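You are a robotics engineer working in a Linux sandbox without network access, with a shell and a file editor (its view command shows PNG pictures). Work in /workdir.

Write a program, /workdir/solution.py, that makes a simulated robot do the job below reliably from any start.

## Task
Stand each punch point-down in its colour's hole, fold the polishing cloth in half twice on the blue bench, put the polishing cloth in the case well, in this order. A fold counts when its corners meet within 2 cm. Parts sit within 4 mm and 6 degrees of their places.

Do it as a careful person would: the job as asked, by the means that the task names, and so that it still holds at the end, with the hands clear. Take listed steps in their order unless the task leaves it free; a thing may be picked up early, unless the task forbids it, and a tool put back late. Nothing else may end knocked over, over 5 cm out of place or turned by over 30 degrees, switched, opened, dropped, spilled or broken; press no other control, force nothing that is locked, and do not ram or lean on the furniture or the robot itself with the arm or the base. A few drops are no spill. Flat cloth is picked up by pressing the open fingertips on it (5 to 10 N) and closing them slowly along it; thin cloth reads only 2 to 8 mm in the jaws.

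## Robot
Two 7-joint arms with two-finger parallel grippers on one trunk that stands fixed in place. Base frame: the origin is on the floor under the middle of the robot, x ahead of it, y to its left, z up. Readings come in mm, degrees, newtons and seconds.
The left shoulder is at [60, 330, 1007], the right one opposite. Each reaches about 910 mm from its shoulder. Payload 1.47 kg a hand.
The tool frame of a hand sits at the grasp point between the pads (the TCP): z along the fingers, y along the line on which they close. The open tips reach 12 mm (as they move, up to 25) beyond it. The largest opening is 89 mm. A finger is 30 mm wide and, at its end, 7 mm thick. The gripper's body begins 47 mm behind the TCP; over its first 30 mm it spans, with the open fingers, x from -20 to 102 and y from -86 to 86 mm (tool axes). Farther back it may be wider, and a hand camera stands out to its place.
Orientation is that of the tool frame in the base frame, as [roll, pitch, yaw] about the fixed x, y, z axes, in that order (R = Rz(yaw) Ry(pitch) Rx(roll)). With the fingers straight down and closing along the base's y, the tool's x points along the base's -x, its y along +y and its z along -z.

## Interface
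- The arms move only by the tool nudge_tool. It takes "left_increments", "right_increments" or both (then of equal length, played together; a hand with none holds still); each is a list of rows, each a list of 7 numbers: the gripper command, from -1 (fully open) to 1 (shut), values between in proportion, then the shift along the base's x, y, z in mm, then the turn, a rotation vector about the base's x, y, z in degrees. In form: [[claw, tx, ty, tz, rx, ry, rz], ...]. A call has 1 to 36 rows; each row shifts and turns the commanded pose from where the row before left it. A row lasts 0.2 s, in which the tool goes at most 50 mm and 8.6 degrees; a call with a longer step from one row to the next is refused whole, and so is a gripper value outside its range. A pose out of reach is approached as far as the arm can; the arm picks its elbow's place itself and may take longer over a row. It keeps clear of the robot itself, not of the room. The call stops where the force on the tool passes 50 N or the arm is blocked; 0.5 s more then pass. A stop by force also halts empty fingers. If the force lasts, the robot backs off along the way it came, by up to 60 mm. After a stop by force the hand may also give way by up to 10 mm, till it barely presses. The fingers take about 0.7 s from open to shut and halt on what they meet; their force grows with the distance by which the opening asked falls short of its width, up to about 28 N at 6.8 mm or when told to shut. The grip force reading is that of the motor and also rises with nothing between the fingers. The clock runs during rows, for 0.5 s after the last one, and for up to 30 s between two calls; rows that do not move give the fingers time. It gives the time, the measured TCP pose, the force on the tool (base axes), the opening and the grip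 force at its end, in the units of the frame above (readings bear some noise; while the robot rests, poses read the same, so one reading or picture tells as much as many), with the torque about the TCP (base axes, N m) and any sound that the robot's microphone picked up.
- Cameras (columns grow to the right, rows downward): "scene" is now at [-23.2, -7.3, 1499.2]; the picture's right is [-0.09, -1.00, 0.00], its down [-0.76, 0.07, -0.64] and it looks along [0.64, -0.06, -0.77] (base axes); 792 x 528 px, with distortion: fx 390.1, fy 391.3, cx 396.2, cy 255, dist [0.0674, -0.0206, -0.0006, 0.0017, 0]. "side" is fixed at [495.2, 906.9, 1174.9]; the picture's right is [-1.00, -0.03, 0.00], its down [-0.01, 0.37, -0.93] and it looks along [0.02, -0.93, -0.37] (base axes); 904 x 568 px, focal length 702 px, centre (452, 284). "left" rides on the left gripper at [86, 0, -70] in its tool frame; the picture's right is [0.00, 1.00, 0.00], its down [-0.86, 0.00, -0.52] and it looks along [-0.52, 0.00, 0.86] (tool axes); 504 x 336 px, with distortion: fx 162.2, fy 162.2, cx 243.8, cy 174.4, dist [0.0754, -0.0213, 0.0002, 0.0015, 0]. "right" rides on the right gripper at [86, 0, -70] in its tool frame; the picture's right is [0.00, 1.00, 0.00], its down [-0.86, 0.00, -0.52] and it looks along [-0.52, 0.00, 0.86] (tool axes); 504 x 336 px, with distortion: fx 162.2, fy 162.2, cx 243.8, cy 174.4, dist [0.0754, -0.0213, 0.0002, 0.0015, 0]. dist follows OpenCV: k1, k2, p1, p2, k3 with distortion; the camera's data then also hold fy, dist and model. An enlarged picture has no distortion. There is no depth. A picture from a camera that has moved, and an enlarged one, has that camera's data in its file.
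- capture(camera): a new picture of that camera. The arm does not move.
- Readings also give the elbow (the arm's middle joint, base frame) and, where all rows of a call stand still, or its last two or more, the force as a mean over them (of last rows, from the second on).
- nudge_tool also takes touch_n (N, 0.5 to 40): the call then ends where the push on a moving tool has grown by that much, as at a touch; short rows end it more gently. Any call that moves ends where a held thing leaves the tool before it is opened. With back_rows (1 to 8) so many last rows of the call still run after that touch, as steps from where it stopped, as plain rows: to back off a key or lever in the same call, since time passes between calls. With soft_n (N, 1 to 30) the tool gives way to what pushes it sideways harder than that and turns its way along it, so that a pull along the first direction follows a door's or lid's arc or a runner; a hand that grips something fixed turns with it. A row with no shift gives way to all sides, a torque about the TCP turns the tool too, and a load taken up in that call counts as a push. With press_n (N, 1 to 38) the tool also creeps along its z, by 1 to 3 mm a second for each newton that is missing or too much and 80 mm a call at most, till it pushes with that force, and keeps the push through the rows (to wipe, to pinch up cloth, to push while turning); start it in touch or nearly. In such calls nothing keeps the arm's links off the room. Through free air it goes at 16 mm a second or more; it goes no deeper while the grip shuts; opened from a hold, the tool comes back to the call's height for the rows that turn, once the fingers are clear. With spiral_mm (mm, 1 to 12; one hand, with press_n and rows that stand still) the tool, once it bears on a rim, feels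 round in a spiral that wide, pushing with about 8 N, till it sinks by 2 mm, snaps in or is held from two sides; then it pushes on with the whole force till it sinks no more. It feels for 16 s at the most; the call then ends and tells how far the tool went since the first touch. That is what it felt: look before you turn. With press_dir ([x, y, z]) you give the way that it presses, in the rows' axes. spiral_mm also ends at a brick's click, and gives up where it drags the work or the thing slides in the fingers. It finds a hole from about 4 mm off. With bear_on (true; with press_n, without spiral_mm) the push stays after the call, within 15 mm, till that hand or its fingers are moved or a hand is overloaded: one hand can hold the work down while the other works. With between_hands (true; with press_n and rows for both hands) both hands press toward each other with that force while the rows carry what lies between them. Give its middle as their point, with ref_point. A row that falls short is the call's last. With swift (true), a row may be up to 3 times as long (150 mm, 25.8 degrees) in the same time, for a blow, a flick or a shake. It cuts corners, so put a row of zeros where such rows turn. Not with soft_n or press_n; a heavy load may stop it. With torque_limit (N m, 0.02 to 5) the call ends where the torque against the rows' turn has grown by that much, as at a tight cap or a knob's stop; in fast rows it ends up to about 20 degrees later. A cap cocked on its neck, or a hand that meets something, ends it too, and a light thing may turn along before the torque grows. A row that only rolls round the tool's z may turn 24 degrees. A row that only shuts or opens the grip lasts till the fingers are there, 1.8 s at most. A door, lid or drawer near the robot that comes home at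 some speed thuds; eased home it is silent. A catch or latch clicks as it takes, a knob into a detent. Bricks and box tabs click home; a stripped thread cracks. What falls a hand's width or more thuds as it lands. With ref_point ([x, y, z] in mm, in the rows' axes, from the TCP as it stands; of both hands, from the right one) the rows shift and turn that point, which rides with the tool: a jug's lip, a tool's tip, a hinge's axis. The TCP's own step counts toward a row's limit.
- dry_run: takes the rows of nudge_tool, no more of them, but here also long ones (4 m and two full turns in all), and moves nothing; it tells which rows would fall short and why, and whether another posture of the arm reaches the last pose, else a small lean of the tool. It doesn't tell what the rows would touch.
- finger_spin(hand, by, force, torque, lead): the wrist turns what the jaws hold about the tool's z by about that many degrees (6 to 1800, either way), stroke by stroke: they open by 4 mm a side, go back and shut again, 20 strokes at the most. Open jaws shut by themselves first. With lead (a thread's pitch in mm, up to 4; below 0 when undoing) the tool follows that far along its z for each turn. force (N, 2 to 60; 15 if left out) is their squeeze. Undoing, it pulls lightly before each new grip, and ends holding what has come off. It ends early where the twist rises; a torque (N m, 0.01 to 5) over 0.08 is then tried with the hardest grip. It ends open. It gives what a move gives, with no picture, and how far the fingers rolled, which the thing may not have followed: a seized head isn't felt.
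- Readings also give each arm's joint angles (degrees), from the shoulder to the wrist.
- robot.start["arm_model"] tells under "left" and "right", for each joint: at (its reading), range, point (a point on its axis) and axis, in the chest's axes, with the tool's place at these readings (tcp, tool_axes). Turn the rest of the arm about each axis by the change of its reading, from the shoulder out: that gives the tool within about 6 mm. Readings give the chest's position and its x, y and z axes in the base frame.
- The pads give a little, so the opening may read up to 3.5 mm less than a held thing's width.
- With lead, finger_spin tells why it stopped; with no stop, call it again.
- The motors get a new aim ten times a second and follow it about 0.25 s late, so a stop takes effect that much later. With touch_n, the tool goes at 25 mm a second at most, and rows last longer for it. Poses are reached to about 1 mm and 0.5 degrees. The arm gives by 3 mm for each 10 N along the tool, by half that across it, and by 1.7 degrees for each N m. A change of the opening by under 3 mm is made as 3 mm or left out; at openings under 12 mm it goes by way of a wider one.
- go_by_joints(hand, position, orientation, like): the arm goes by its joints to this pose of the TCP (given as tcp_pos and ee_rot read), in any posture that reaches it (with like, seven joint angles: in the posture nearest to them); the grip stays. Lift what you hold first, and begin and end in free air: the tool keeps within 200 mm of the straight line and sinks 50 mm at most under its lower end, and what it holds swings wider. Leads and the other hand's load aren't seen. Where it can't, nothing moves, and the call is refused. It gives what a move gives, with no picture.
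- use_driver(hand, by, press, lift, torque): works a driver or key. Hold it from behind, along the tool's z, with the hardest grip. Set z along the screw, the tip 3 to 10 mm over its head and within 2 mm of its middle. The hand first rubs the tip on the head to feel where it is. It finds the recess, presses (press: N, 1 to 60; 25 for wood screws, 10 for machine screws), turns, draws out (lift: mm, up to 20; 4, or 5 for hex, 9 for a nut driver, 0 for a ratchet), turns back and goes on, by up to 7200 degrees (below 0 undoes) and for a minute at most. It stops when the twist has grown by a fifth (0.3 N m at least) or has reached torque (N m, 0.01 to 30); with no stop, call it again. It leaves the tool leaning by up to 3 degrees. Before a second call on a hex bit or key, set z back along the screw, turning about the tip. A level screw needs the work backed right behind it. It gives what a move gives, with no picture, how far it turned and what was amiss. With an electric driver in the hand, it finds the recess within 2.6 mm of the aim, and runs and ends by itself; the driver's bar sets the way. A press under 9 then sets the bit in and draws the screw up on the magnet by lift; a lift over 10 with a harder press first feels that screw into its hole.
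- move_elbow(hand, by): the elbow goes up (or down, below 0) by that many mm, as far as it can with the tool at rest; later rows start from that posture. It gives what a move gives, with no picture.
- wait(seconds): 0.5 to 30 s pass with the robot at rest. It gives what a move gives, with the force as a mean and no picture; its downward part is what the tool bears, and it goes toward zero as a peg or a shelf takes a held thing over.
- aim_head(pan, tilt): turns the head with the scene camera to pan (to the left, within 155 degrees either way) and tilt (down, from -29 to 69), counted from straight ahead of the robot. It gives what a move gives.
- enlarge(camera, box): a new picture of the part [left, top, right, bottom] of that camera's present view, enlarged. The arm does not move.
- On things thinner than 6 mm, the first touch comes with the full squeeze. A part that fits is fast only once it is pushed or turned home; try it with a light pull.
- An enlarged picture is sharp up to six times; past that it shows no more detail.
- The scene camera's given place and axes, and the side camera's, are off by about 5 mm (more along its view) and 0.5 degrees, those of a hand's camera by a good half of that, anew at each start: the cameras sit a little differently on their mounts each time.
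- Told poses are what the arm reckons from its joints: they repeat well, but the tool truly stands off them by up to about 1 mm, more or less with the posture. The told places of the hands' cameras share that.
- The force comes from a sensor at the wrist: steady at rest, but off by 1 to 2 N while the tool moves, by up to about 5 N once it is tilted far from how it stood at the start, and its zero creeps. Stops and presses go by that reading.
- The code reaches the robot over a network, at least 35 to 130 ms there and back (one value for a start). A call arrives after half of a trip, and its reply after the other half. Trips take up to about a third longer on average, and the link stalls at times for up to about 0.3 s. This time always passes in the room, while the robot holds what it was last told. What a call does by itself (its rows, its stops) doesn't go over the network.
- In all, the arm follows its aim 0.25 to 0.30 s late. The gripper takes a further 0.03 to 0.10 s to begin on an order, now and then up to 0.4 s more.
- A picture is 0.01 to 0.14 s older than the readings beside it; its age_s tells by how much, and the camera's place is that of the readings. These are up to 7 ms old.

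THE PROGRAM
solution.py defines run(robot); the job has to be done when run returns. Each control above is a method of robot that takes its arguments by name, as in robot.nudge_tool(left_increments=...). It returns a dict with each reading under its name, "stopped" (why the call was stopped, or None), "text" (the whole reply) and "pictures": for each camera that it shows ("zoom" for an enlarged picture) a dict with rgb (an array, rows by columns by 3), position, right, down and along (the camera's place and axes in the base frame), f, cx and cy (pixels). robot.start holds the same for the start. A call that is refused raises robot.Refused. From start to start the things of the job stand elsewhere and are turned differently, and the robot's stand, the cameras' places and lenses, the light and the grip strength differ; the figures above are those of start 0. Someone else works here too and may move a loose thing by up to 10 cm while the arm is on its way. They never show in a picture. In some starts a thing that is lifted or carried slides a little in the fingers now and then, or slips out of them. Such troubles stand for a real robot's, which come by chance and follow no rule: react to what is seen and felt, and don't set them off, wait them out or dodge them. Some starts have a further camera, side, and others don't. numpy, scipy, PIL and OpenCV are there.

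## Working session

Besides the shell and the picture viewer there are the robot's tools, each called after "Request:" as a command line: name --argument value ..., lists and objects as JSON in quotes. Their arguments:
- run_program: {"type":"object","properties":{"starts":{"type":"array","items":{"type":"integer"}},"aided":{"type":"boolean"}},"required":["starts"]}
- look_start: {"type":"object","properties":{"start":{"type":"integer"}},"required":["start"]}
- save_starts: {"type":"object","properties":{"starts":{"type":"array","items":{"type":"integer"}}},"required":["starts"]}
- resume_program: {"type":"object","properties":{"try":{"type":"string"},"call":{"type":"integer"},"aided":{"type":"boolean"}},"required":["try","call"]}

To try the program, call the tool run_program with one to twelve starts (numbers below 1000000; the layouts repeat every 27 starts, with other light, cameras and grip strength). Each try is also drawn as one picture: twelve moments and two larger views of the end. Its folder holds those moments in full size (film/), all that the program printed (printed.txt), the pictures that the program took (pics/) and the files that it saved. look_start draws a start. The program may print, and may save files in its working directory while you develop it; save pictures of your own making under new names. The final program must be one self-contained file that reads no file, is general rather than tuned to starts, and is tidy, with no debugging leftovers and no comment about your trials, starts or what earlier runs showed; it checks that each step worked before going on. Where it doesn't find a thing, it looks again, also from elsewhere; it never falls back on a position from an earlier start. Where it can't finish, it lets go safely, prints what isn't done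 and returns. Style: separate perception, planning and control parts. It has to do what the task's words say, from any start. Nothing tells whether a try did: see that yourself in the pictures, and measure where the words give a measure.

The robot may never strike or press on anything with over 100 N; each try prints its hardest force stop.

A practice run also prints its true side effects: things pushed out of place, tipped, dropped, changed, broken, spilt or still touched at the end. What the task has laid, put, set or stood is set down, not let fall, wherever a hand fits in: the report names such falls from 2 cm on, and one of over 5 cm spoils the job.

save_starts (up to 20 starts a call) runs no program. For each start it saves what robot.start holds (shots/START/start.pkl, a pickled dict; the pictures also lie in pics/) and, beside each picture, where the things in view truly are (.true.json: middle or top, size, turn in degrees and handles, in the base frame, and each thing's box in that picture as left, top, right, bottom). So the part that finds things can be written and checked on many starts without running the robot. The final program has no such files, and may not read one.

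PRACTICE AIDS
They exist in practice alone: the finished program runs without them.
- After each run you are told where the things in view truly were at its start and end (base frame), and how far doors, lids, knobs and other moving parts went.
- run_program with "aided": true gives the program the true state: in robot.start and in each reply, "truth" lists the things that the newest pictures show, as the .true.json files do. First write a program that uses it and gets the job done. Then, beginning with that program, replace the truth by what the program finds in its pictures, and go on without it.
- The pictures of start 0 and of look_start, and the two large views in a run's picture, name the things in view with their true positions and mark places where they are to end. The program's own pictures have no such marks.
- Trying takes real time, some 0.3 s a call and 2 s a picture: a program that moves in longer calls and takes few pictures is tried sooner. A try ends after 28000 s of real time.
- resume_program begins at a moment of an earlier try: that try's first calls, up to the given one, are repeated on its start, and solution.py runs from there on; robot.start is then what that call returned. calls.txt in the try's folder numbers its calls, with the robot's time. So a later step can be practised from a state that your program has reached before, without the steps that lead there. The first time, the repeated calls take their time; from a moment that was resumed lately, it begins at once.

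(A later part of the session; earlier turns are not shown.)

```bash
cd /workdir; cat src/25*.py src/27*.py src/30*.py
```

```text
def unlike_bench(rgb):
    """0 on the blue bench, rising to 1 on grey and on warm colours."""
    r, _, b = np.moveaxis(cv2.GaussianBlur(rgb, (0, 0), 0.8), -1, 0)
    blueness = (b - r) / (b + r + 30)
    typical = np.percentile(blueness[b > 0], 80) if (b > 0).any() else 0
    return np.where(b > 0, np.clip((typical - blueness) / 0.18, 0, 1), 1).astype(np.float32)


RING_RGB = {"white": (200, 192, 186), "yellow": (205, 162, 85), "orange": (208, 112, 55), "red": (175, 55, 38),
            "pink": (200, 140, 152), "purple": (100, 70, 132), "blue": (50, 95, 158), "green": (62, 128, 62),
            "black": (50, 45, 42)}
SLEEVE_RGB = {"white": (160, 155, 147), "yellow": (130, 92, 5), "orange": (168, 68, 3), "red": (110, 8, 4),
              "pink": (172, 102, 124), "purple": (46, 28, 68), "blue": (6, 55, 108), "green": (11, 87, 34),
              "black": (15, 14, 14)}
WOOD_RGB = (112, 74, 50)


def case_pattern(cell):
    grid = pattern_grid(Case.HALF_LENGTH, Case.BAR_HALF_WIDTH - 2, cell / 3)
    pattern = np.full(grid.shape[:2] + (3,), WOOD_RGB, np.float32)
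    for colour in COLOURS:
        radius = np.linalg.norm(grid - Case([0, 0], 0).hole(colour), axis=-1)
        pattern[radius < Case.RING[1]] = RING_RGB[colour]
        pattern[radius < Case.RING[0]] = (25, 15, 10)
    return cv2.resize(pattern, None, fx=1 / 3, fy=1 / 3, interpolation=cv2.INTER_AREA)


def rim_edges(xy, radii):
    """Points on circles round a hole, with the short normals across which to compare."""
    outward = circle([0, 0], 1, 0, 40)
    points = [at_height(xy, HOLE_TOP) + radius * outward for radius in radii]
    return np.concatenate(points), 0.7 * np.concatenate([outward] * len(radii))


def fit_edges(picture, points, normals, middle, angle, reach):
    """(strength, middle, angle) that lay the edges of a thing, given in its own frame, on those in the picture."""
    def placed(middle, angle):
        R = turn("z", angle)
        return points @ R.T + at_height(middle, 0), normals @ R.T

    guesses = [(*snap(picture, *(a[::3] for a in placed(middle, angle + off)), reach), angle + off)
               for off in np.arange(-2, 2.1, 0.5)]
    _, shift, angle = max(guesses, key=lambda guess: guess[0])
    start = np.array([*(middle + shift), 2 * angle])
    fit = optimize.minimize(lambda p: -edge_strength(picture, *(a[None] for a in placed(p[:2], p[2] / 2)))[0],
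                            start, method="Nelder-Mead", options=dict(
                                initial_simplex=start + np.vstack([np.zeros(3), 0.5 * np.eye(3)]), xatol=0.05))
    return -fit.fun, fit.x[:2], fit.x[2] / 2


def row_edges(radii):
    """The rims of a row of nine holes, in the row's own frame."""
    rims = [rim_edges([k * PITCH, 0], radii) for k in range(-4, 5)]
    return [np.concatenate(part) for part in zip(*rims)]


def is_wood(rgb):
    r, g, b = np.moveaxis(rgb, -1, 0)
    return (r > 1.22 * b + 2) & (r > 1.14 * g) & (b > 0.42 * g)


def spot_case(picture, around, half):
    """The case, roughly, from afar: a wooden oblong with the rings along one of its sides."""
    view = TopView(picture, around, half + 170, WELL_RIM, cell=5.0)
    size = np.array([Case.HALF_LENGTH, (Case.BAR_HALF_WIDTH - Case.WELL_FRONT) / 2])
    pattern = oblong_pattern(size, 35, view.cell)
    wood = is_wood(cv2.blur(view.rgb, (2, 2))).astype(np.float32)
    fit, centre, angle = best_match(view, wood, pattern, np.arange(0, 180, 3), cv2.TM_CCOEFF)
    if fit < 0.4 * pattern.size * pattern.var():
        return None
    sides = [Case(centre + (size[1] - Case.BAR_HALF_WIDTH) * unit(own + 90), own) for own in (angle, angle + 180)]
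    return max((match_rings(picture, side, 30, 6) for side in sides), key=lambda match: match[0])[1]


def match_rings(picture, guess, reach, swing):
    """(likeness, case) for the row of rings, within that reach and angle of the guess."""
    view = TopView(picture, guess.middle, Case.HALF_LENGTH + reach, HOLE_TOP, cell=3.0)
    likeness, *place = best_match(view, view.rgb, case_pattern(view.cell), guess.angle + np.arange(-swing, swing + 1, 2),
                                  within=reach)
    return likeness, Case(*place)


def find_case(picture, guess, reach):
    """The case, exactly, from a close look at its rings; None unless it lies near the guess."""
    rough = match_rings(picture, guess, reach, 2 * int(reach / 8))[1]
    strength, *place = fit_edges(picture, *row_edges(Case.RING), rough.middle, rough.angle, 6.0)
    case = Case(*place)
    margins = case.place(pattern_grid(140, 17, 17)[:, ::2])
    wood = is_wood(picture.sample(at_height(margins, HOLE_TOP))).mean()
    return case if strength > 0.45 and wood > 0.5 else None


def find_hole(picture, colour, near, reach):
    """The middle of that colour's ring, if it lies within reach of `near`."""
    strength, shift = snap(picture, *rim_edges(near, Case.RING), reach)
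    return near + shift if strength > 0.42 else None


def mount_error(sightings):
    """How a hand's camera sits off its told place, from pictures of the rings taken in different poses.
    `sightings` pairs each picture with the case as found in it."""
    rings = [(picture, colour, at_height(xy, HOLE_TOP)) for picture, case in sightings for colour in COLOURS
             if (xy := find_hole(picture, colour, case.hole(colour), 2.0)) is not None]

    def misfit(p):
        true = Case(p[6:8], p[8])
        off = [picture.meet(seen, picture.shifted(p[:6]))[:2] - true.hole(colour) for picture, colour, seen in rings]
        return np.r_[np.ravel(off) / 0.8, p[:3] / 2.0, p[3:6] / 0.3]

    last = sightings[-1][1]
    fit = optimize.least_squares(misfit, [*np.zeros(6), *last.middle, last.angle], loss="soft_l1")
    return fit.x[:6], Case(fit.x[6:8], fit.x[8])


Rack = namedtuple("Rack", "middle angle punches")
RACK_HALF = np.array([150.0, 25.0])
RACK_HOLE_RADIUS = 7.8


def locate_rack(picture, around, half):
    """(middle, angle) of the rack: the one long, narrow thing on the bench."""
    view = TopView(picture, around, half + 170, HOLE_TOP, 4.0)
    solid = cv2.morphologyEx(unlike_bench(view.rgb), cv2.MORPH_CLOSE, np.ones((5, 5)))
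    narrow = cv2.morphologyEx(solid, cv2.MORPH_TOPHAT, cv2.getStructuringElement(cv2.MORPH_ELLIPSE, (29, 29)))
    narrow[np.linalg.norm(view.xy - around, axis=-1) > half + 150] = 0
    fit, middle, angle = best_match(view, narrow, oblong_pattern(RACK_HALF, 16, view.cell), np.arange(-90, 90, 3), cv2.TM_CCOEFF)
    if fit < 0.3 * 300 * 50 / view.cell ** 2 / 2:
        return None
    view = TopView(picture, middle, 200, HOLE_TOP, 1.0)
    return best_match(view, unlike_bench(view.rgb), oblong_pattern(RACK_HALF, 16, view.cell),
                      angle + np.arange(-6, 6.1, 0.5), cv2.TM_CCOEFF)[1:]


def tint(rgb):
    """A colour as a point that shade and glare move little: its hue, and a share of its brightness."""
    hue, saturation, value = cv2.cvtColor(np.float32([[rgb]]) + 4, cv2.COLOR_RGB2HSV)[0, 0]
    return np.r_[1.5 * unit(hue) * np.clip((saturation - 0.15) / 0.35, 0, 1), 0.4 * np.log(value)]


def sleeve_mismatch(picture, colour, xy):
    """How unlike that colour's sleeve the picture is where the sleeve of a punch standing at xy would be."""
    heights = head_height(colour) - np.linspace(SLEEVE[0] + 6, SLEEVE[1] - 4, 12)
    toward = PUNCH_RADIUS * unit(bearing(picture.position[:2] - xy) + np.array([-25, 0, 25])).T
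    seen = picture.sample(at_height(np.tile(xy + toward[:, None], (1, 12, 1)), heights))
    return length(tint(np.median(seen.reshape(-1, 3), 0)) - tint(SLEEVE_RGB[colour]))


def punches_in_holes(picture, colours, holes):
    """{colour: name} for those of the punches that stand in one of the holes, given as {name: xy}."""
    def doubt(colour, xy):
        strength, shift = snap(picture, *punch_edges(picture, colour, xy), 3.0)
        return sleeve_mismatch(picture, colour, xy + shift) + 2 * (1 - strength)

    doubts = np.array([[doubt(colour, xy) for xy in holes.values()] for colour in colours]).reshape(len(colours), len(holes))
    pairs = zip(*optimize.linear_sum_assignment(np.minimum(doubts, 1.4)))
    return {colours[i]: list(holes)[k] for i, k in pairs if doubts[i, k] < 1.4}


def find_rack(picture, around, half, colours):
    """The rack, with the places of those punches among `colours` that stand in it."""
    located = locate_rack(picture, around, half)
    if located is None:
        return None
    strength, middle, angle = fit_edges(picture, *row_edges([RACK_HOLE_RADIUS]), *located, 13.0)
    holes = dict(enumerate(row_holes(middle, angle)))
    punches = {colour: holes[k] for colour, k in punches_in_holes(picture, colours, holes).items()}
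    return Rack(middle, angle, punches) if strength > 0.3 else None


def punch_edges(picture, colour, xy):
    """The edges that the camera sees on a standing punch: its sides, its head and the sleeve's ends."""
    top, facing = head_height(colour), bearing(picture.position[:2] - xy)
    points, normals = [], []
    for side in (-1, 1):
        outward = np.r_[unit(facing + side * 86), 0]
        for drop in np.linspace(2, SLEEVE[1], 24):
            points.append(at_height(xy, top - drop) + (PUNCH_RADIUS + 0.1) * outward)
            normals.append(0.5 * outward)
    for outward in circle([0, 0], 1, 0, 32):
        points.append(at_height(xy, top) + HEAD_RADIUS * outward)
        normals.append(0.5 * outward)
    for drop, angle in product(SLEEVE, np.linspace(-65, 65, 12)):
        outward = np.r_[unit(facing + angle), 0]
        points.append(at_height(xy, top - drop) + PUNCH_RADIUS * outward)
        normals.append(0.5 * outward)
    return np.array(points), np.array(normals)


def find_punch(picture, colour, near, reach):
    """Where that colour's punch stands upright and fully down, if within reach of `near`."""
    strength, shift = snap(picture, *punch_edges(picture, colour, near), reach)
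    return near + shift if strength > 0.5 and sleeve_mismatch(picture, colour, near + shift) < 1.6 else None


Fallen = namedtuple("Fallen", "head axis")      # the axis points from the head to the point


def fallen_from(fit):
    """Punches from rows of: the middle of the sleeve, the bearing of the axis and its rise."""
    heading, rise = np.radians(fit[..., 3]), np.radians(fit[..., 4])
    axis = np.stack([np.cos(heading) * np.cos(rise), np.sin(heading) * np.cos(rise), np.sin(rise)], -1)
    return Fallen(fit[..., :3] - np.mean(SLEEVE) * axis, axis)


def unlike_sleeve(rgb, colour):
    """How far colours are from that sleeve's, in any light and under some glare."""
    sleeve = np.array(SLEEVE_RGB[colour], float)
    grey, own = rgb.min(-1), sleeve - sleeve.min()
    chroma = rgb - grey[..., None]
    gain = np.clip(chroma @ own / (own @ own), 0.7, 1.6)
    off_grey = grey - np.clip(grey, 0.6 * sleeve.min() - 5, 1.3 * sleeve.min() + 75)
    return (np.linalg.norm(chroma - gain[..., None] * own, axis=-1) + np.abs(off_grey)) / 50


def punch_outline(colour):
    """Rows of (along, across) and the outward (along, across) for the edges of a punch seen from its side."""
    end, pin = PUNCH_LENGTH[colour], PIN_RADIUS[colour]
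    stations = [(s, PUNCH_RADIUS) for s in np.linspace(6, end - 40, 10)] + [(end - 16, pin), (end - 5, pin)]
    edges = [(s, side * radius, 0, side) for s, radius in stations for side in (-1, 1)]
    return np.array(edges + [(s, across, 1, 0) for s in (0, *SLEEVE) for across in (-3, 0, 3)] + [(end, 0, 1, 0)])


def fallen_likeness(picture, colour, fits, blur):
    """0 to 1 for each row of fits: how well the picture bears out that punch lying so."""
    head, axis = fallen_from(fits)
    across = np.cross(axis, head - picture.position)
    axes = np.stack([axis, across / np.linalg.norm(across, axis=-1, keepdims=True)], 1)
    edges = punch_outline(colour)
    sleeve = np.array(list(product(np.linspace(SLEEVE[0] + 4, SLEEVE[1] - 4, 4), (-3, 3))))
    off_colour = unlike_sleeve(picture.sample(head[:, None] + sleeve @ axes), colour).mean(-1)
    return (edge_strength(picture, head[:, None] + edges[:, :2] @ axes, blur * edges[:, 2:] @ axes)
            - np.maximum(off_colour - 0.35, 0))


def refine_fallen(pictures, colour, fit, spread, blur):
    """(likeness, fit): the best of ever narrower draws round the fit, with the sleeve kept near its ray.
    Of three pictures, the worst counts little, as a wall may hide the punch in it."""
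    draw, ray = np.random.default_rng(0), fit[:3] - pictures[0].position
    steps = np.diag(np.array(spread, float))
    steps[2, :3] = spread[2] * ray / ray[2]
    fits = fit + draw.normal(size=(6000, 5)) @ steps
    for shrink in 0.7 ** np.arange(1, 11):
        each = np.sort([fallen_likeness(picture, colour, fits, 0.8 + blur * shrink) for picture in pictures], 0)
        likeness = np.average(np.maximum(each, 0), 0, [0.3, 1, 1][-len(pictures):])
        best = fits[np.argsort(-likeness)[:20]]
        fits = np.repeat(best, 50, 0) + shrink * draw.normal(size=(1000, 5)) @ steps
    return float(likeness.max()), best[0]


def spot_fallen(picture, colour, around, half):
    """Fits of the things that look most like that punch lying flat, in a picture from above."""
    view = TopView(picture, around, half, HOLE_FLOOR + PUNCH_RADIUS, cell=3.0)
    unlike = cv2.blur(unlike_sleeve(view.rgb, colour) + (view.rgb.max(-1) == 0), (2, 2)).ravel()
    spots = at_height(view.xy.reshape(-1, 2)[np.argsort(unlike)[:3000]], HOLE_FLOOR + PUNCH_RADIUS)
    fits = np.array([np.c_[spots, np.tile([heading, 0], (len(spots), 1))] for heading in range(0, 360, 6)])
    likeness = np.array([fallen_likeness(picture, colour, part, 2.5) for part in fits])
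    found = []
    for _ in range(3):
        best = fits.reshape(-1, 5)[np.argmax(likeness)]
        likeness[:, np.linalg.norm(spots - best[:3], axis=1) < 50] = -1
        found.append(refine_fallen([picture], colour, best, [3, 3, 8, 3, 8], 3))
    note(" spots", *["%.2f" % like for like, _ in found])
    return [fit for like, fit in sorted(found, key=lambda pair: -pair[0]) if like > 0.55]


def find_fallen(pictures, colour, fit):
    """The punch as it lies or leans, from close pictures of the place where it was spotted; or None."""
    tries = [refine_fallen(pictures, colour, fit + [0, 0, 0, flip, 0], [4, 4, 22, 8, 15], 4) for flip in (0, 180)]
    likeness, fit = max(tries, key=lambda pair: pair[0])
    note("fallen", "%.2f" % likeness, fit)
    at_rest = -50 < fit[4] < 35 and BENCH_Z < fit[2] < HOLE_TOP + 25
    return fallen_from(fit) if likeness > 0.62 and at_rest else None


def is_cloth(rgb):
    r, g, b = np.moveaxis(cv2.GaussianBlur(rgb, (0, 0), 0.7), -1, 0)
    return (g - b > 0.25 * g + 4) & (g > 0.62 * r)


Corner = namedtuple("Corner", "point inward index doubt")
Box = namedtuple("Box", "centre angle size")


class Outline:
    """The cloth's silhouette on the bench, as counter-clockwise points 1 mm apart."""

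    def __init__(self, contour):
        smooth = ndimage.gaussian_filter1d(contour, 1.2, axis=0, mode="wrap")
        closed = np.vstack([smooth, smooth[:1]])
        run = np.r_[0, np.cumsum(np.linalg.norm(np.diff(closed, axis=0), axis=1))]
        steps = np.arange(0, run[-1], 1.0)
        self.points = np.stack([np.interp(steps, run, closed[:, i]) for i in (0, 1)], 1)
        moments = cv2.moments(self.points.astype(np.float32))
        self.area = moments["m00"]
        self.centre = np.array([moments["m10"], moments["m01"]]) / self.area
        self.corners = self._corners()

    def arc(self, start, stop):
        return self.points.take(np.arange(start, stop), axis=0, mode="wrap")

    def _turning(self, span):
        ahead = np.roll(self.points, -span, 0) - self.points
        behind = self.points - np.roll(self.points, span, 0)
        return wrap(np.degrees(np.arctan2(*ahead.T[::-1]) - np.arctan2(*behind.T[::-1])))

    def _corners(self):
        """Convex bends of the outline. A real corner of the cloth is a crisp right angle with
        straight sides; `doubt` grows as a bend departs from that."""
        fine, medium, coarse = self._turning(8), self._turning(22), self._turning(45)
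        strength = fine + medium
        peaks = (strength == ndimage.maximum_filter1d(strength, 41, mode="wrap")) & (medium > 28)
        found = []
        for i in np.flatnonzero(peaks):
            ends = self.arc(i - 25, i + 26)[[0, -1]]
            chord = bearing(ends[1] - ends[0])
            doubt = (0.4 * abs(fine[i] - 82) + 0.4 * abs(medium[i] - 87) + 0.3 * abs(coarse[i] - 89))
            found.append(Corner(self.points[i], chord + 90, int(i), float(doubt)))
        return found

    def box(self, facing=0.0):
        """The smallest rectangle round the outline, its own x as near to `facing` as can be."""
        centre, size, angle = cv2.minAreaRect(self.points.astype(np.float32))
        quarters = round((facing - angle) / 90)
        return Box(np.array(centre), angle + 90 * quarters, np.roll(size, quarters))

    def lengthwise(self):
        """That rectangle with its own x along its longer sides."""
        box = self.box()
        return box if box.size[0] > box.size[1] else self.box(wrap(box.angle + 90, 180))

    def extreme(self, direction):
        return self.points[np.argmax(self.points @ unit(direction))]


def outline_of(view, mask):
    contour = view.contour(ndimage.binary_opening(mask, iterations=2))
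    if contour is None or cv2.contourArea(contour.astype(np.float32)) < 0.06 * CLOTH_SIDE ** 2:
        return None
    return Outline(contour)


def find_cloth(picture, around, half, case):
    """Outline of the cloth on the bench near `around`. What the case covers is left out."""
    view = TopView(picture, around, half, BENCH_Z + 2, cell=max(0.5, half / 400))
    solid = np.r_[at_height(case.corners, BENCH_Z + 2), at_height(case.corners, WELL_RIM),
                  at_height(case.bar, HOLE_TOP)]
    drop = (solid[:, 2:] - BENCH_Z - 2) / (picture.position[2] - solid[:, 2:])
    shadow = solid[:, :2] + drop * (solid[:, :2] - picture.position[:2])
    covered = ndimage.binary_dilation(view.inside(shadow), iterations=int(5 / view.cell))
    return outline_of(view, is_cloth(view.rgb) & ~covered)


def find_cloth_in_case(picture, case):
    """Outline of the cloth in or on the case, whose wood is redder than the cloth."""
    view = TopView(picture, case.well, 300, HOLE_FLOOR + 3, cell=0.75)
    red, green, _ = np.moveaxis(cv2.GaussianBlur(view.rgb, (0, 0), 1.0), -1, 0)
    return outline_of(view, is_cloth(view.rgb) & (green > 0.73 * red))


def is_flat(cloth):
    """Whether the outline is the full square, with no corner tucked in."""
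    angle = cloth.box().angle
    corners = np.array([cloth.extreme(angle + 45 + 90 * k) for k in range(4)])
    sides = np.linalg.norm(corners - np.roll(corners, 1, 0), axis=1)
    note("flat?", "%.3f" % (cloth.area / CLOTH_SIDE ** 2), sides)
    return cloth.area > 0.915 * CLOTH_SIDE ** 2 and sides.min() > CLOTH_SIDE - 22


def is_folded(cloth, times):
    """Whether the outline is the trim rectangle of a cloth folded that often. Layers that miss one
    another by 2 cm would widen it by at least 1 cm."""
    size = np.sort(cloth.box().size)
    excess = size - [CLOTH_SIDE / 2, CLOTH_SIDE / times]
    note("folded?", excess, "%.3f" % (cloth.area / size.prod()))
    return -14 < excess.min() and excess.max() < 14 and cloth.area > 0.9 * size.prod()


def middle_line(cloth, angle):
    """(centre, angle, length) of the line that halves the flat cloth, square to about that angle."""
    left, right = ((cloth.extreme(angle + side * 45) + cloth.extreme(angle + side * 135)) / 2 for side in (1, -1))
    return (left + right) / 2, bearing(left - right) - 90, length(left - right)


def far_side(cloth, origin, heading):
    """How far from `origin` the middle of the outline's side toward `heading` lies."""
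    along, across = np.array([unit(heading), unit(heading + 90)]) @ (cloth.points - origin).T
    along = along[np.abs(across) < max(45, np.abs(across).min() + 1)]
    return float(np.median(along[along > along.max() - 30]))


def find_bench_edge(picture, around, half):
    """The x of the bench's near edge."""
    view = TopView(picture, around, half, BENCH_Z, cell=half / 150)
    seen = view.rgb.sum(-1) > 0
    blue = ((unlike_bench(view.rgb) < 0.5) & seen).sum(1) / np.maximum(seen.sum(1), 1)
    rise = ndimage.gaussian_filter1d(blue, 3, order=1)
    return float(view.xy[np.argmax(rise), 0, 0]) if blue.max() - blue.min() > 0.4 else None
```

```bash
cd /workdir; cat src/50*.py src/52*.py src/53*.py src/54*.py
```

```text
# ----------------------------------------------------------------------------------------------
# Planning: places in, poses out
# ----------------------------------------------------------------------------------------------

WRIST_REACH = 618.0


def stretch(hand, pose):
    """Distance from the shoulder to the wrist that this pose asks for."""
    along = pose.R[:, 2]
    to_flange = pose.p - 247 * along - SHOULDER[hand]
    across = to_flange - along * (to_flange @ along)
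    return length(to_flange - 76 * across / length(across))


def reachable(hand, pose, margin=0.0):
    swivel = abs(wrap(yaw_of(pose.R) - azimuth(hand, pose.p)))
    return stretch(hand, pose) < WRIST_REACH - margin and swivel < 150


def hand_boxes(opening):
    """The gripper as boxes (low, high) in the tool frame; it is the same on both sides of y = 0."""
    tip, gap = tip_reach(opening), opening / 2
    boxes = [((-15.5, gap, tip - far), (15.5, gap + 7 + 0.4 * far, tip - near))
             for near, far in ((0, 8), (8, 16), (16, 26), (26, 40), (40, 72))]
    boxes += [((-20, 0, -77), (20, gap + 44, -47)),      # knuckles
              ((20, 0, -100), (102, 48, -47)),           # camera
              ((-42, 0, -250), (42, 64, -77)),           # housing
              ((-80, 0, -165), (0, 35, -95))]            # connector
    return np.array(boxes, float)


def clearance(pose, opening, points):
    """Least distance from the gripper to the points."""
    if len(points) == 0:
        return np.inf
    local = (points - pose.p) @ pose.R
    local[:, 1] = np.abs(local[:, 1])
    boxes = hand_boxes(opening)[:, None]
    outside = np.maximum(np.maximum(boxes[:, :, 0] - local, local - boxes[:, :, 1]), 0)
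    return float(np.sqrt((outside ** 2).sum(-1).min()))


def punch_points(standing):
    """Points on the surface of standing punches, given as {colour: xy}."""
    rings = [circle(xy, PUNCH_RADIUS + 0.3, head_height(colour) - drop)
             for colour, xy in standing.items() for drop in (0, 7, 15, 30, 50)]
    return np.concatenate(rings) if rings else np.empty((0, 3))


def viewpoint(hand, target, distance, yaw, pitch):
    """A pose whose camera looks at the target from that distance, drawn in toward the arm if need be."""
    R = pointing_down(yaw, pitch)
    pose = Pose(np.asarray(target, float) - R @ (distance * CAMERA_AXIS + CAMERA_IN_TOOL), R)
    inward = -at_height(unit(azimuth(hand, pose.p)), 0)
    for _ in range(40):
        if stretch(hand, pose) < WRIST_REACH - 10:
            break
        pose = Pose(pose.p + 10 * inward, R)
    return pose


FINGER_ROOM = 19.0          # opening with which the fingers pass along a punch
CARRY_HEIGHT = HOLE_TOP + 16


class Hold(namedtuple("Hold", "pitch offset depth inset", defaults=[0.0])):
    """How a punch sits between the pads: `depth` below its head, its axis passes `offset` from their
    middle and `inset` from their end; it hangs upright while the fingers lean by `pitch`."""

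    def pose(self, xy, head_z, yaw):
        R = pointing_down(yaw, self.pitch)
        return Pose(at_height(xy, head_z - self.depth) - R @ [self.offset, 0, TIP - self.inset], R)

    def axis(self, pose):
        return (pose.p + pose.R @ [self.offset, 0, TIP - self.inset])[:2]


def best_yaw(hold, colour, xy, obstacles, yaws):
    """(clearance, yaw) for working at a hole with this hold; no yaw if it is out of reach."""
    raised = CARRY_HEIGHT + PUNCH_LENGTH[colour]
    choices = [(min(clearance(hold.pose(xy, head_height(colour), yaw), FINGER_ROOM, obstacles), 7.0)
                - 0.004 * abs(wrap(yaw - azimuth(RIGHT, xy))), yaw)
               for yaw in yaws if reachable(RIGHT, hold.pose(xy, raised, yaw))]
    return max(choices, default=(-np.inf, None))


def yaw_at_rack(hold, colour, rack):
    """The jaws close across the rack's row, or nearly so."""
    others = {c: xy for c, xy in rack.punches.items() if c != colour}
    along = nearest(rack.angle, azimuth(RIGHT, rack.punches[colour]), 180)
    return best_yaw(hold, colour, rack.punches[colour], punch_points(others), along + np.arange(-20, 21, 10))


def yaw_at_case(hold, colour, case, placed):
    hole = case.hole(colour)
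    return best_yaw(hold, colour, hole, punch_points({c: case.hole(c) for c in placed}),
                    case.angle + np.arange(0, 360, 7.5))


def plan_hold(colour, rack, case, placed):
    """The deepest and most upright hold that reaches both holes and clears the other punches."""
    best_value, best = -np.inf, None
    for pitch in range(0, 56, 5):
        for offset, depth in product((0, -6, -11), (34, 28, 23, 19, 16)):
            hold = Hold(pitch, offset, depth)
            merit = 0.12 * depth + 0.06 * offset - 0.03 * pitch
            if merit + 5 <= best_value or offset + depth * np.sin(np.radians(pitch)) > 16:
                continue
            room = min(yaw_at_rack(hold, colour, rack)[0], yaw_at_case(hold, colour, case, placed)[0], 5)
            if room + merit > best_value:
                best_value, best = room + merit, hold
    return best


def carry_route(start, goal, rows, standing):
    """Waypoints that take a hanging punch round the standing ones. `rows` holds (middle, angle) of
    the rack's and the case's row of holes."""
    nodes = [start, goal]
    for end, (middle, angle) in zip((start, goal), rows):
        nodes += [end + side * 45 * unit(angle + 90) for side in (-1, 1)]
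        nodes += [middle + along * unit(angle) + across * unit(angle + 90)
                  for along, across in product((-170, 170), (-45, 45))]
    farthest = max(length(end - SHOULDER[RIGHT][:2]) for end in (start, goal)) + 20
    nodes = np.array([node for node in nodes if length(node - SHOULDER[RIGHT][:2]) < farthest])
    cost = np.zeros((len(nodes),) * 2)
    for i, k in combinations(range(len(nodes)), 2):
        line = np.linspace(nodes[i], nodes[k], 80)
        gap = min((np.linalg.norm(line - xy, axis=1).min() for xy in standing), default=np.inf)
        cost[i, k] = length(nodes[i] - nodes[k]) + 20 + 200 * max(0, 29 - gap)
    previous = dijkstra(cost, directed=False, indices=1, return_predecessors=True)[1]
    route = [previous[0]]
    while route[-1] != 1:
        route.append(previous[route[-1]])
    return nodes[route]


SIDE_OPENING = 21.0         # with which the fingers come down beside a fallen punch
SWING_HEIGHT = BENCH_Z + 320    # a punch held at this height can be turned any way


def ground(points, case, rack):
    """The height of whatever lies under these points: bench, case or rack."""
    x, y = np.moveaxis(case.local(points), -1, 0)
    rack_local = (points[..., :2] - rack.middle) @ np.array([unit(rack.angle), unit(rack.angle + 90)]).T
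    in_case = (abs(x) < Case.HALF_LENGTH) & (Case.WELL_FRONT < y) & (y < Case.BAR_HALF_WIDTH)
    in_well = (abs(x) < Case.HALF_LENGTH - Case.WALL) & (y > Case.WELL_FRONT + Case.WALL)
    return np.select([(abs(rack_local) < RACK_HALF).all(-1) | in_case & (y > -Case.BAR_HALF_WIDTH),
                      in_case & in_well, in_case], [HOLE_TOP, HOLE_FLOOR, WELL_RIM], BENCH_Z)


def solid_points(around, case, rack, standing):
    """Points in the walls and the standing punches near a place."""
    grid = around[:2] + pattern_grid(220, 220, 4.0).reshape(-1, 2)
    height = ground(grid, case, rack)
    return np.concatenate([at_height(grid[height >= z], z) for z in (HOLE_FLOOR + 8, WELL_RIM, HOLE_TOP)]
                          + [punch_points(standing)])


def laid_flat(colour, punch, case, rack):
    """The punch, levelled, if it rests on nothing but the bench or the well's floor; else None."""
    line = punch.head + np.linspace(6, PUNCH_LENGTH[colour] - 6, 60)[:, None] * punch.axis
    floor = ground(line, case, rack)
    if np.ptp(floor) > 0 or abs(punch.axis[2]) > 0.13 or abs(line[12, 2] - floor[0] - PUNCH_RADIUS) > 5:
        return None
    return Fallen(at_height(punch.head, floor[0] + PUNCH_RADIUS), at_height(unit(bearing(punch.axis)), 0))


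def side_grips(hand, colour, punch, case, rack, standing, shapes):
    """Poses that take a fallen punch across its shank, best first. Each shape gives the distance from
    the head, the camera's turn from the head's side, and the hand's pitch and roll."""
    obstacles, grips = solid_points(punch.head, case, rack, standing), []
    for along, flip, pitch, roll in shapes:
        spot, R = punch.head + along * punch.axis, pointing_down(bearing(-punch.axis) + flip, pitch, roll)
        spare = tip_height(tip_pose(spot, spot[2] - ground(spot, case, rack), R), SIDE_OPENING)
        beyond = min(6.0, (spare - 0.5) / -R[2, 2])
        bite = beyond + 11 * abs(R[:, 2] @ punch.axis)
        pose = Pose(spot + (beyond - TIP) * R[:, 2], R)
        if bite > 3 and reachable(hand, pose, 12):
            free = room(hand, [backed(pose, by) for by in (0, 20, 50)], SIDE_OPENING, obstacles)
            if free > 1:
                grips.append((min(free, 8) + 0.6 * bite - 0.05 * abs(along - 0.42 * PUNCH_LENGTH[colour])
                              - 0.08 * abs(roll) - 0.02 * abs(pitch), pose))
    return [pose for _, pose in sorted(grips, key=lambda grip: -grip[0])]


def any_grip_shapes(colour):
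    return product(np.linspace(12, PUNCH_LENGTH[colour] - 20, 6), (0, 180), (-24, -12, 0, 15, 30, 42), (0, -8, 8, -25, 25))


HEAD_GRIP_SHAPES = list(product((20, 28), [0], (-22, -15, -8), [0]))


def hold_of(pose, punch):
    """How the punch sits in jaws that have shut on it at this pose."""
    head, axis = (punch.head - pose.p) @ pose.R, punch.axis @ pose.R
    return Hold(bearing([axis[2], -axis[0]]), head[0], 0, TIP - head[2])


def rack_stands(hold, colour, case, rack, standing):
    """(hole, yaw, height of the head) at which a punch held from the side can be let go in the rack, best first."""
    stands = []
    for hole in row_holes(rack.middle, rack.angle):
        if all(length(hole - xy) > 10 for xy in standing.values()):
            obstacles = solid_points(hole, case, rack, standing)
            for swivel, short in product(range(-75, 76, 15), (6, 18, 30)):
                yaw, top = azimuth(RIGHT, hole) + swivel, head_height(colour) + short
                way = [hold.pose(hole, height, yaw) for height in (top, top + 30, SWING_HEIGHT)]
                free = room(RIGHT, way + [backed(way[0], 40)], SIDE_OPENING, obstacles)
                if free > 5:
                    stands.append((min(free, 12) - 0.2 * short - 0.02 * abs(stretch(RIGHT, way[0]) - 470), hole, yaw, top))
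    return [stand[1:] for stand in sorted(stands, key=lambda stand: -stand[0])]


def plan_lay_down(hand, hold, case, rack, edge):
    """The pose that lays the held punch flat in an open place that suits the right hand, or None."""
    grid = np.array(list(product(np.arange(edge + 130, 800, 30), np.arange(rack.middle[1] - 200, 500, 30))))
    around = grid[:, None] + np.concatenate([circle([0, 0], radius, 0, 24)[:, :2] for radius in (0, 40, 80, 120)])
    grid = grid[ground(around, case, rack).max(1) == BENCH_Z]
    pitch = wrap(hold.pitch + 90, 180)
    for spot in grid[np.argsort(np.abs(np.linalg.norm(grid - SHOULDER[RIGHT][:2], axis=1) - 470))]:
        for swivel in (70, -70):
            yaw = azimuth(RIGHT, spot) + swivel + (180 if hold.pitch < 0 else 0)
            pose = with_tips_at(tip_pose(spot, 0, pointing_down(yaw, pitch)), 12, 0)
            if reachable(hand, pose, 40):
                return pose
    return None


WRIST_NEAR = 185.0
TRAVEL_HEIGHT = BENCH_Z + 185
SHOVE_OPENING = 80.0
PINCH_OPENING = 50.0
RIDGE_WIDTH = 13.0          # closing further under pressure would tuck a second pleat in
PINCH_INSET = {LEFT: 18.0, RIGHT: 25.0}     # the right hand leans, and touches with its tips' near corners
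GRIP_DEPTH = 22.0           # how much of an edge the jaws take
GRIP_GAP = 6.0              # between the fingertips and the bench's edge
PAGE_RUN_ON = 16.0          # an end that is let go upright falls forward by that much
EDGE_LANE = {LEFT: 600.0, RIGHT: 90.0}      # the y at which a hand has room to work level with the bench's edge
GRIP_LEAN = {LEFT: 48.0, RIGHT: 44.0}
DRAW_ANGLE = -15.0          # cloth drawn square over the bench's edge may catch on it
DRAWN_TO = np.array([222.0, -77.0])         # where the cloth's middle comes to lie, from the edge and the lane
FOLD_ANGLE = -55.0          # the way that one of its sides then faces


def in_reach(hand, pose_at, leans):
    """The first of the leans at which the wrist is neither too far from the shoulder nor too near."""
    for lean in leans:
        pose = pose_at(lean)
        if WRIST_NEAR < stretch(hand, pose) < WRIST_REACH - 8:
            break
    return pose


LEANS = sorted(range(-30, 56), key=abs)


def leaning(hand, xy, height, R):
    """Shut fingertips at xy, tilted from R along the arm no more than the reach demands."""
    along = turn("z", azimuth(hand, xy))
    return in_reach(hand, lambda lean: tip_pose(xy, height, along @ turn("y", -lean) @ along.T @ R), LEANS)


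def pitched(hand, xy, height, yaw):
    """Like `leaning`, but with both fingertips level."""
    return in_reach(hand, lambda pitch: tip_pose(xy, height, pointing_down(yaw, pitch)), LEANS)


def aloft(hand, pose, extra=0.0):
    """The pose, raised until the fingertips pass over everything."""
    tip = tip_of(pose)
    return leaning(hand, tip, max(TRAVEL_HEIGHT + extra, tip[2]) - BENCH_Z, pose.R)


def edgewise(heading, lean):
    """Tool axes for holding a sheet by its faces: the fingers lean toward `heading` and the jaws
    close in the upright plane of that heading."""
    return pointing_down(heading + 90, 0, -lean)


def tip_height(pose, opening):
    """How far the lowest point of the fingers stands above the bench."""
    corners = np.array([[x, side * (opening / 2 + 5), tip_reach(opening)] for x in (-11, 11) for side in (-1, 1)])
    return float((pose.p + corners @ pose.R.T)[:, 2].min() - BENCH_Z)


def with_tips_at(pose, opening, height):
    return Pose(pose.p + [0, 0, height - tip_height(pose, opening)], pose.R)


def case_points(case):
    """Points on the case's rim and bar, and on the punches in it."""
    def outline(corners, z):
        return at_height(np.concatenate(np.linspace(corners, np.roll(corners, 1, 0), 24)), z)

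    return np.r_[outline(case.corners, WELL_RIM), outline(case.bar, HOLE_TOP),
                 punch_points({colour: case.hole(colour) for colour in COLOURS})]


def room(hand, poses, opening, obstacles):
    """The least clearance along the poses; below zero if one is out of reach."""
    return min(clearance(pose, opening, obstacles) if reachable(hand, pose) else -1.0 for pose in poses)


def plan_shove(middle, goal, by, obstacles):
    """Poses for two fingertips of the left hand that slide cloth from `middle` to `goal` and turn it by
    that angle, or None. They press off its middle only where they must."""
    spots = [np.zeros(2)] + [off * unit(bearing(goal - middle) + side) for off in (35, 70) for side in (0, 60, -60)]
    for most, spot, swivel in product((32, 50), spots, sorted(range(-135, 136, 15), key=abs)):
        start, end = middle + spot, goal + turn("z", by)[:2, :2] @ spot
        yaw = azimuth(LEFT, (start + end) / 2) + swivel - by / 2
        way = [pitched(LEFT, start + share * (end - start), 0, yaw + share * by) for share in np.linspace(0, 1, 5)]
        if max(lean_of(pose.R) for pose in way) < most and room(LEFT, way, SHOVE_OPENING, obstacles) > 10:
            return way
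    return None


def choose_corner(cloth, just_hung):
    """The bend of the outline that is likeliest to be a free corner. After a hanging, it is to be a
    neighbour of the corner that was pinned, so that the pleats of that hanging are pulled apart."""
    pinned = cloth.extreme(DRAW_ANGLE)

    def doubt(corner):
        return corner.doubt + just_hung * 0.2 * min(abs(length(corner.point - pinned) - CLOTH_SIDE), 100)

    return min(cloth.corners, key=doubt)


def lift_way(hand, grip, heading, height):
    """Poses that raise an edge gripped at the bench's edge until the cloth hangs over the bench."""
    return [leaning(hand, grip + [x, 0], up, edgewise(heading, lean))
            for x, up, lean in ((10, 45, GRIP_LEAN[hand] - 10), (70, 150, 15), (120, height, 0))]


def plan_hang(corner, edge, lane):
    """Two lists of poses for a pin on the corner. The first pushes the cloth off the bench's edge and
    sweeps along it till all of the cloth hangs; the second draws it back up, which irons it out."""
    start, brink = corner.point + 26 * unit(corner.inward), edge + 18
    askew = wrap(corner.inward - 180 - 0.7 * DRAW_ANGLE)
    off = [(start + [brink, start[1]]) / 2, [brink, start[1]]] + [[brink, lane + y] for y in (180, 40, -110, 0)]
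    back = [[brink, lane] + along * unit(DRAW_ANGLE) for along in (100, 200, 300, 400)]
    off, back = ([leaning(LEFT, np.array(xy), 0, pointing_down(-askew / 2)) for xy in way] for way in (off, back))
    return [leaning(LEFT, start, 0, pointing_down(askew / 2))] + off, back


def iron_way(tip, outward):
    """Poses that bring the shut fingertips down on a corner from within, and wipe out over its tip."""
    R = pointing_down(nearest(outward + 90, azimuth(LEFT, tip), 180))
    return [with_tips_at(leaning(LEFT, tip + along * unit(outward), 0, R), 0, height)
            for along, height in ((-24, 50), (-24, 20), (-10, 5), (0, 5))]


def tent_ways(centre, angle, span, back):
    """For each hand, poses that pinch the cloth's middle line, lift it till both halves hang, draw
    `back`, and lay the halves down together toward `angle`."""
    spots = {hand: centre + (span / 2 - PINCH_INSET[hand]) * unit(angle + side)
             for hand, side in ((LEFT, 90), (RIGHT, -90))}
    stations = [(0, 0), (0, 60), (0, 155), (-back, 150), (5 - back, 125), (80 - back, 55), (130 - back, 16),
                (145 - back, 10)]
    return {hand: [pitched(hand, spot + along * unit(angle), height, angle + 90) for along, height in stations]
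            for hand, spot in spots.items()}


def plan_tent(centre, angle, span, obstacles, margin):
    """The tent ways that ask the least lean of the right hand and leave it room, or None."""
    choices = [tent_ways(centre, angle, span, back) for back in (80, 60, 40, 20, 0, 100)]
    choices = [ways for ways in choices if all(room(hand, way, PINCH_OPENING, obstacles) > margin
                                               for hand, way in ways.items())]
    return min(choices, key=lambda ways: round(max(lean_of(pose.R) for pose in ways[RIGHT]) / 5), default=None)


def plan_lane(case, edge):
    """The y at which to hang the cloth over the edge. Drawn up from there, it comes to lie as near to
    the right hand as the case allows, but no nearer than that hand needs."""
    obstacles = case_points(case)
    axes = np.array([unit(FOLD_ANGLE), unit(FOLD_ANGLE + 90)])
    for lane in np.arange(634 - 0.62 * edge, 600, 10):
        centre = np.array([edge, lane]) + DRAWN_TO
        if (np.abs((obstacles[:, :2] - centre) @ axes.T).max(1).min() > CLOTH_SIDE / 2 + 20
                and plan_tent(centre, FOLD_ANGLE, CLOTH_SIDE, obstacles, 22)):
            break
    return float(lane)


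def grip_spot(box, edge):
    """Where the fingertips meet on the middle line of cloth that juts over the bench's edge."""
    return box.centre + (edge - GRIP_GAP - box.centre[0]) / unit(box.angle)[0] * unit(box.angle)


def scoop_way(hand, grip, heading, thickness):
    """(opening, pose) pairs that bring the near fingertip under jutting cloth, even if it droops, raise
    it, and close the far finger on it."""
    R = edgewise(heading, GRIP_LEAN[hand])
    upward = R[:, 1] * np.sign(R[2, 1])
    return [(opening, Pose(at_height(grip - back * unit(heading), BENCH_Z + height) + opening / 2 * upward
                           - tip_reach(opening) * R[:, 2], R))
            for opening, back, height in ((80, 50, 90), (80, 50, -24), (80, 2, -24), (80, 2, -10), (62, 2, 0),
                                          (44, 2, 1), (26, 2, 1), (thickness + 8, 2, 1), (thickness, 2, 1))]


def page_turn(grip, heading, span):
    """Poses that carry the strip's near end, held at `grip`, up over the middle and down `span` farther on.
    The first three raise it and leave the strip slack, so that it is not drawn along."""
    span -= PAGE_RUN_ON
    stations = [(20, 38, 38), (52, 80, 20), (120, 112, 0), (0.72 * span, 98, -8), (0.93 * span, 50, -10), (span, 14, -10)]
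    return [leaning(LEFT, grip + along * unit(heading), height, edgewise(heading, lean))
            for along, height, lean in stations]


def lay_way(hand, case, heading, flip):
    """Poses that lower the folded cloth, held by an edge, into the well and lay it down with its free
    end toward `heading`; with a flip of 180 degrees it comes to lie on its other face."""
    hanging = CLOTH_SIDE / 2 - GRIP_DEPTH
    stations = [(hanging + 10, 290, 0), (hanging + 10, hanging + 25, 0), (hanging - 8, hanging - 4, 5),
                (75, 78, 12), (22, 32, 15), (0, 18, 15)]
    return [leaning(hand, case.well + (along - hanging + CLOTH_SIDE / 4) * unit(heading), height,
                    edgewise(heading, lean) @ turn("z", flip)) for along, height, lean in stations]


def plan_lay(case, edge):
    """(hand, poses) for laying the cloth along the well, its held edge as level as can be."""
    obstacles, choices = case_points(case), []
    passage = obstacles[obstacles[:, 1] > EDGE_LANE[RIGHT] - 100, 0].min(initial=np.inf) - edge
    toll = {LEFT: 0, RIGHT: 9 + max(0, 135 - passage) + max(0, 275 - edge)}
    for hand, heading, flip in product((LEFT, RIGHT), (case.angle, case.angle + 180), (0, 180)):
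        way = lay_way(hand, case, heading, flip)
        skew = max(np.degrees(np.arcsin(abs(pose.R[2, 0]))) for pose in way[1:])
        free = min(room(hand, way, 0, obstacles), room(hand, way[-1:], 50, obstacles))
        choices.append((skew + 3 * max(0, 12 - free) + toll[hand] + flip / 60, hand, way, (heading, flip, skew, free, passage)))
    return min(choices, key=lambda choice: choice[0])[1:]
```

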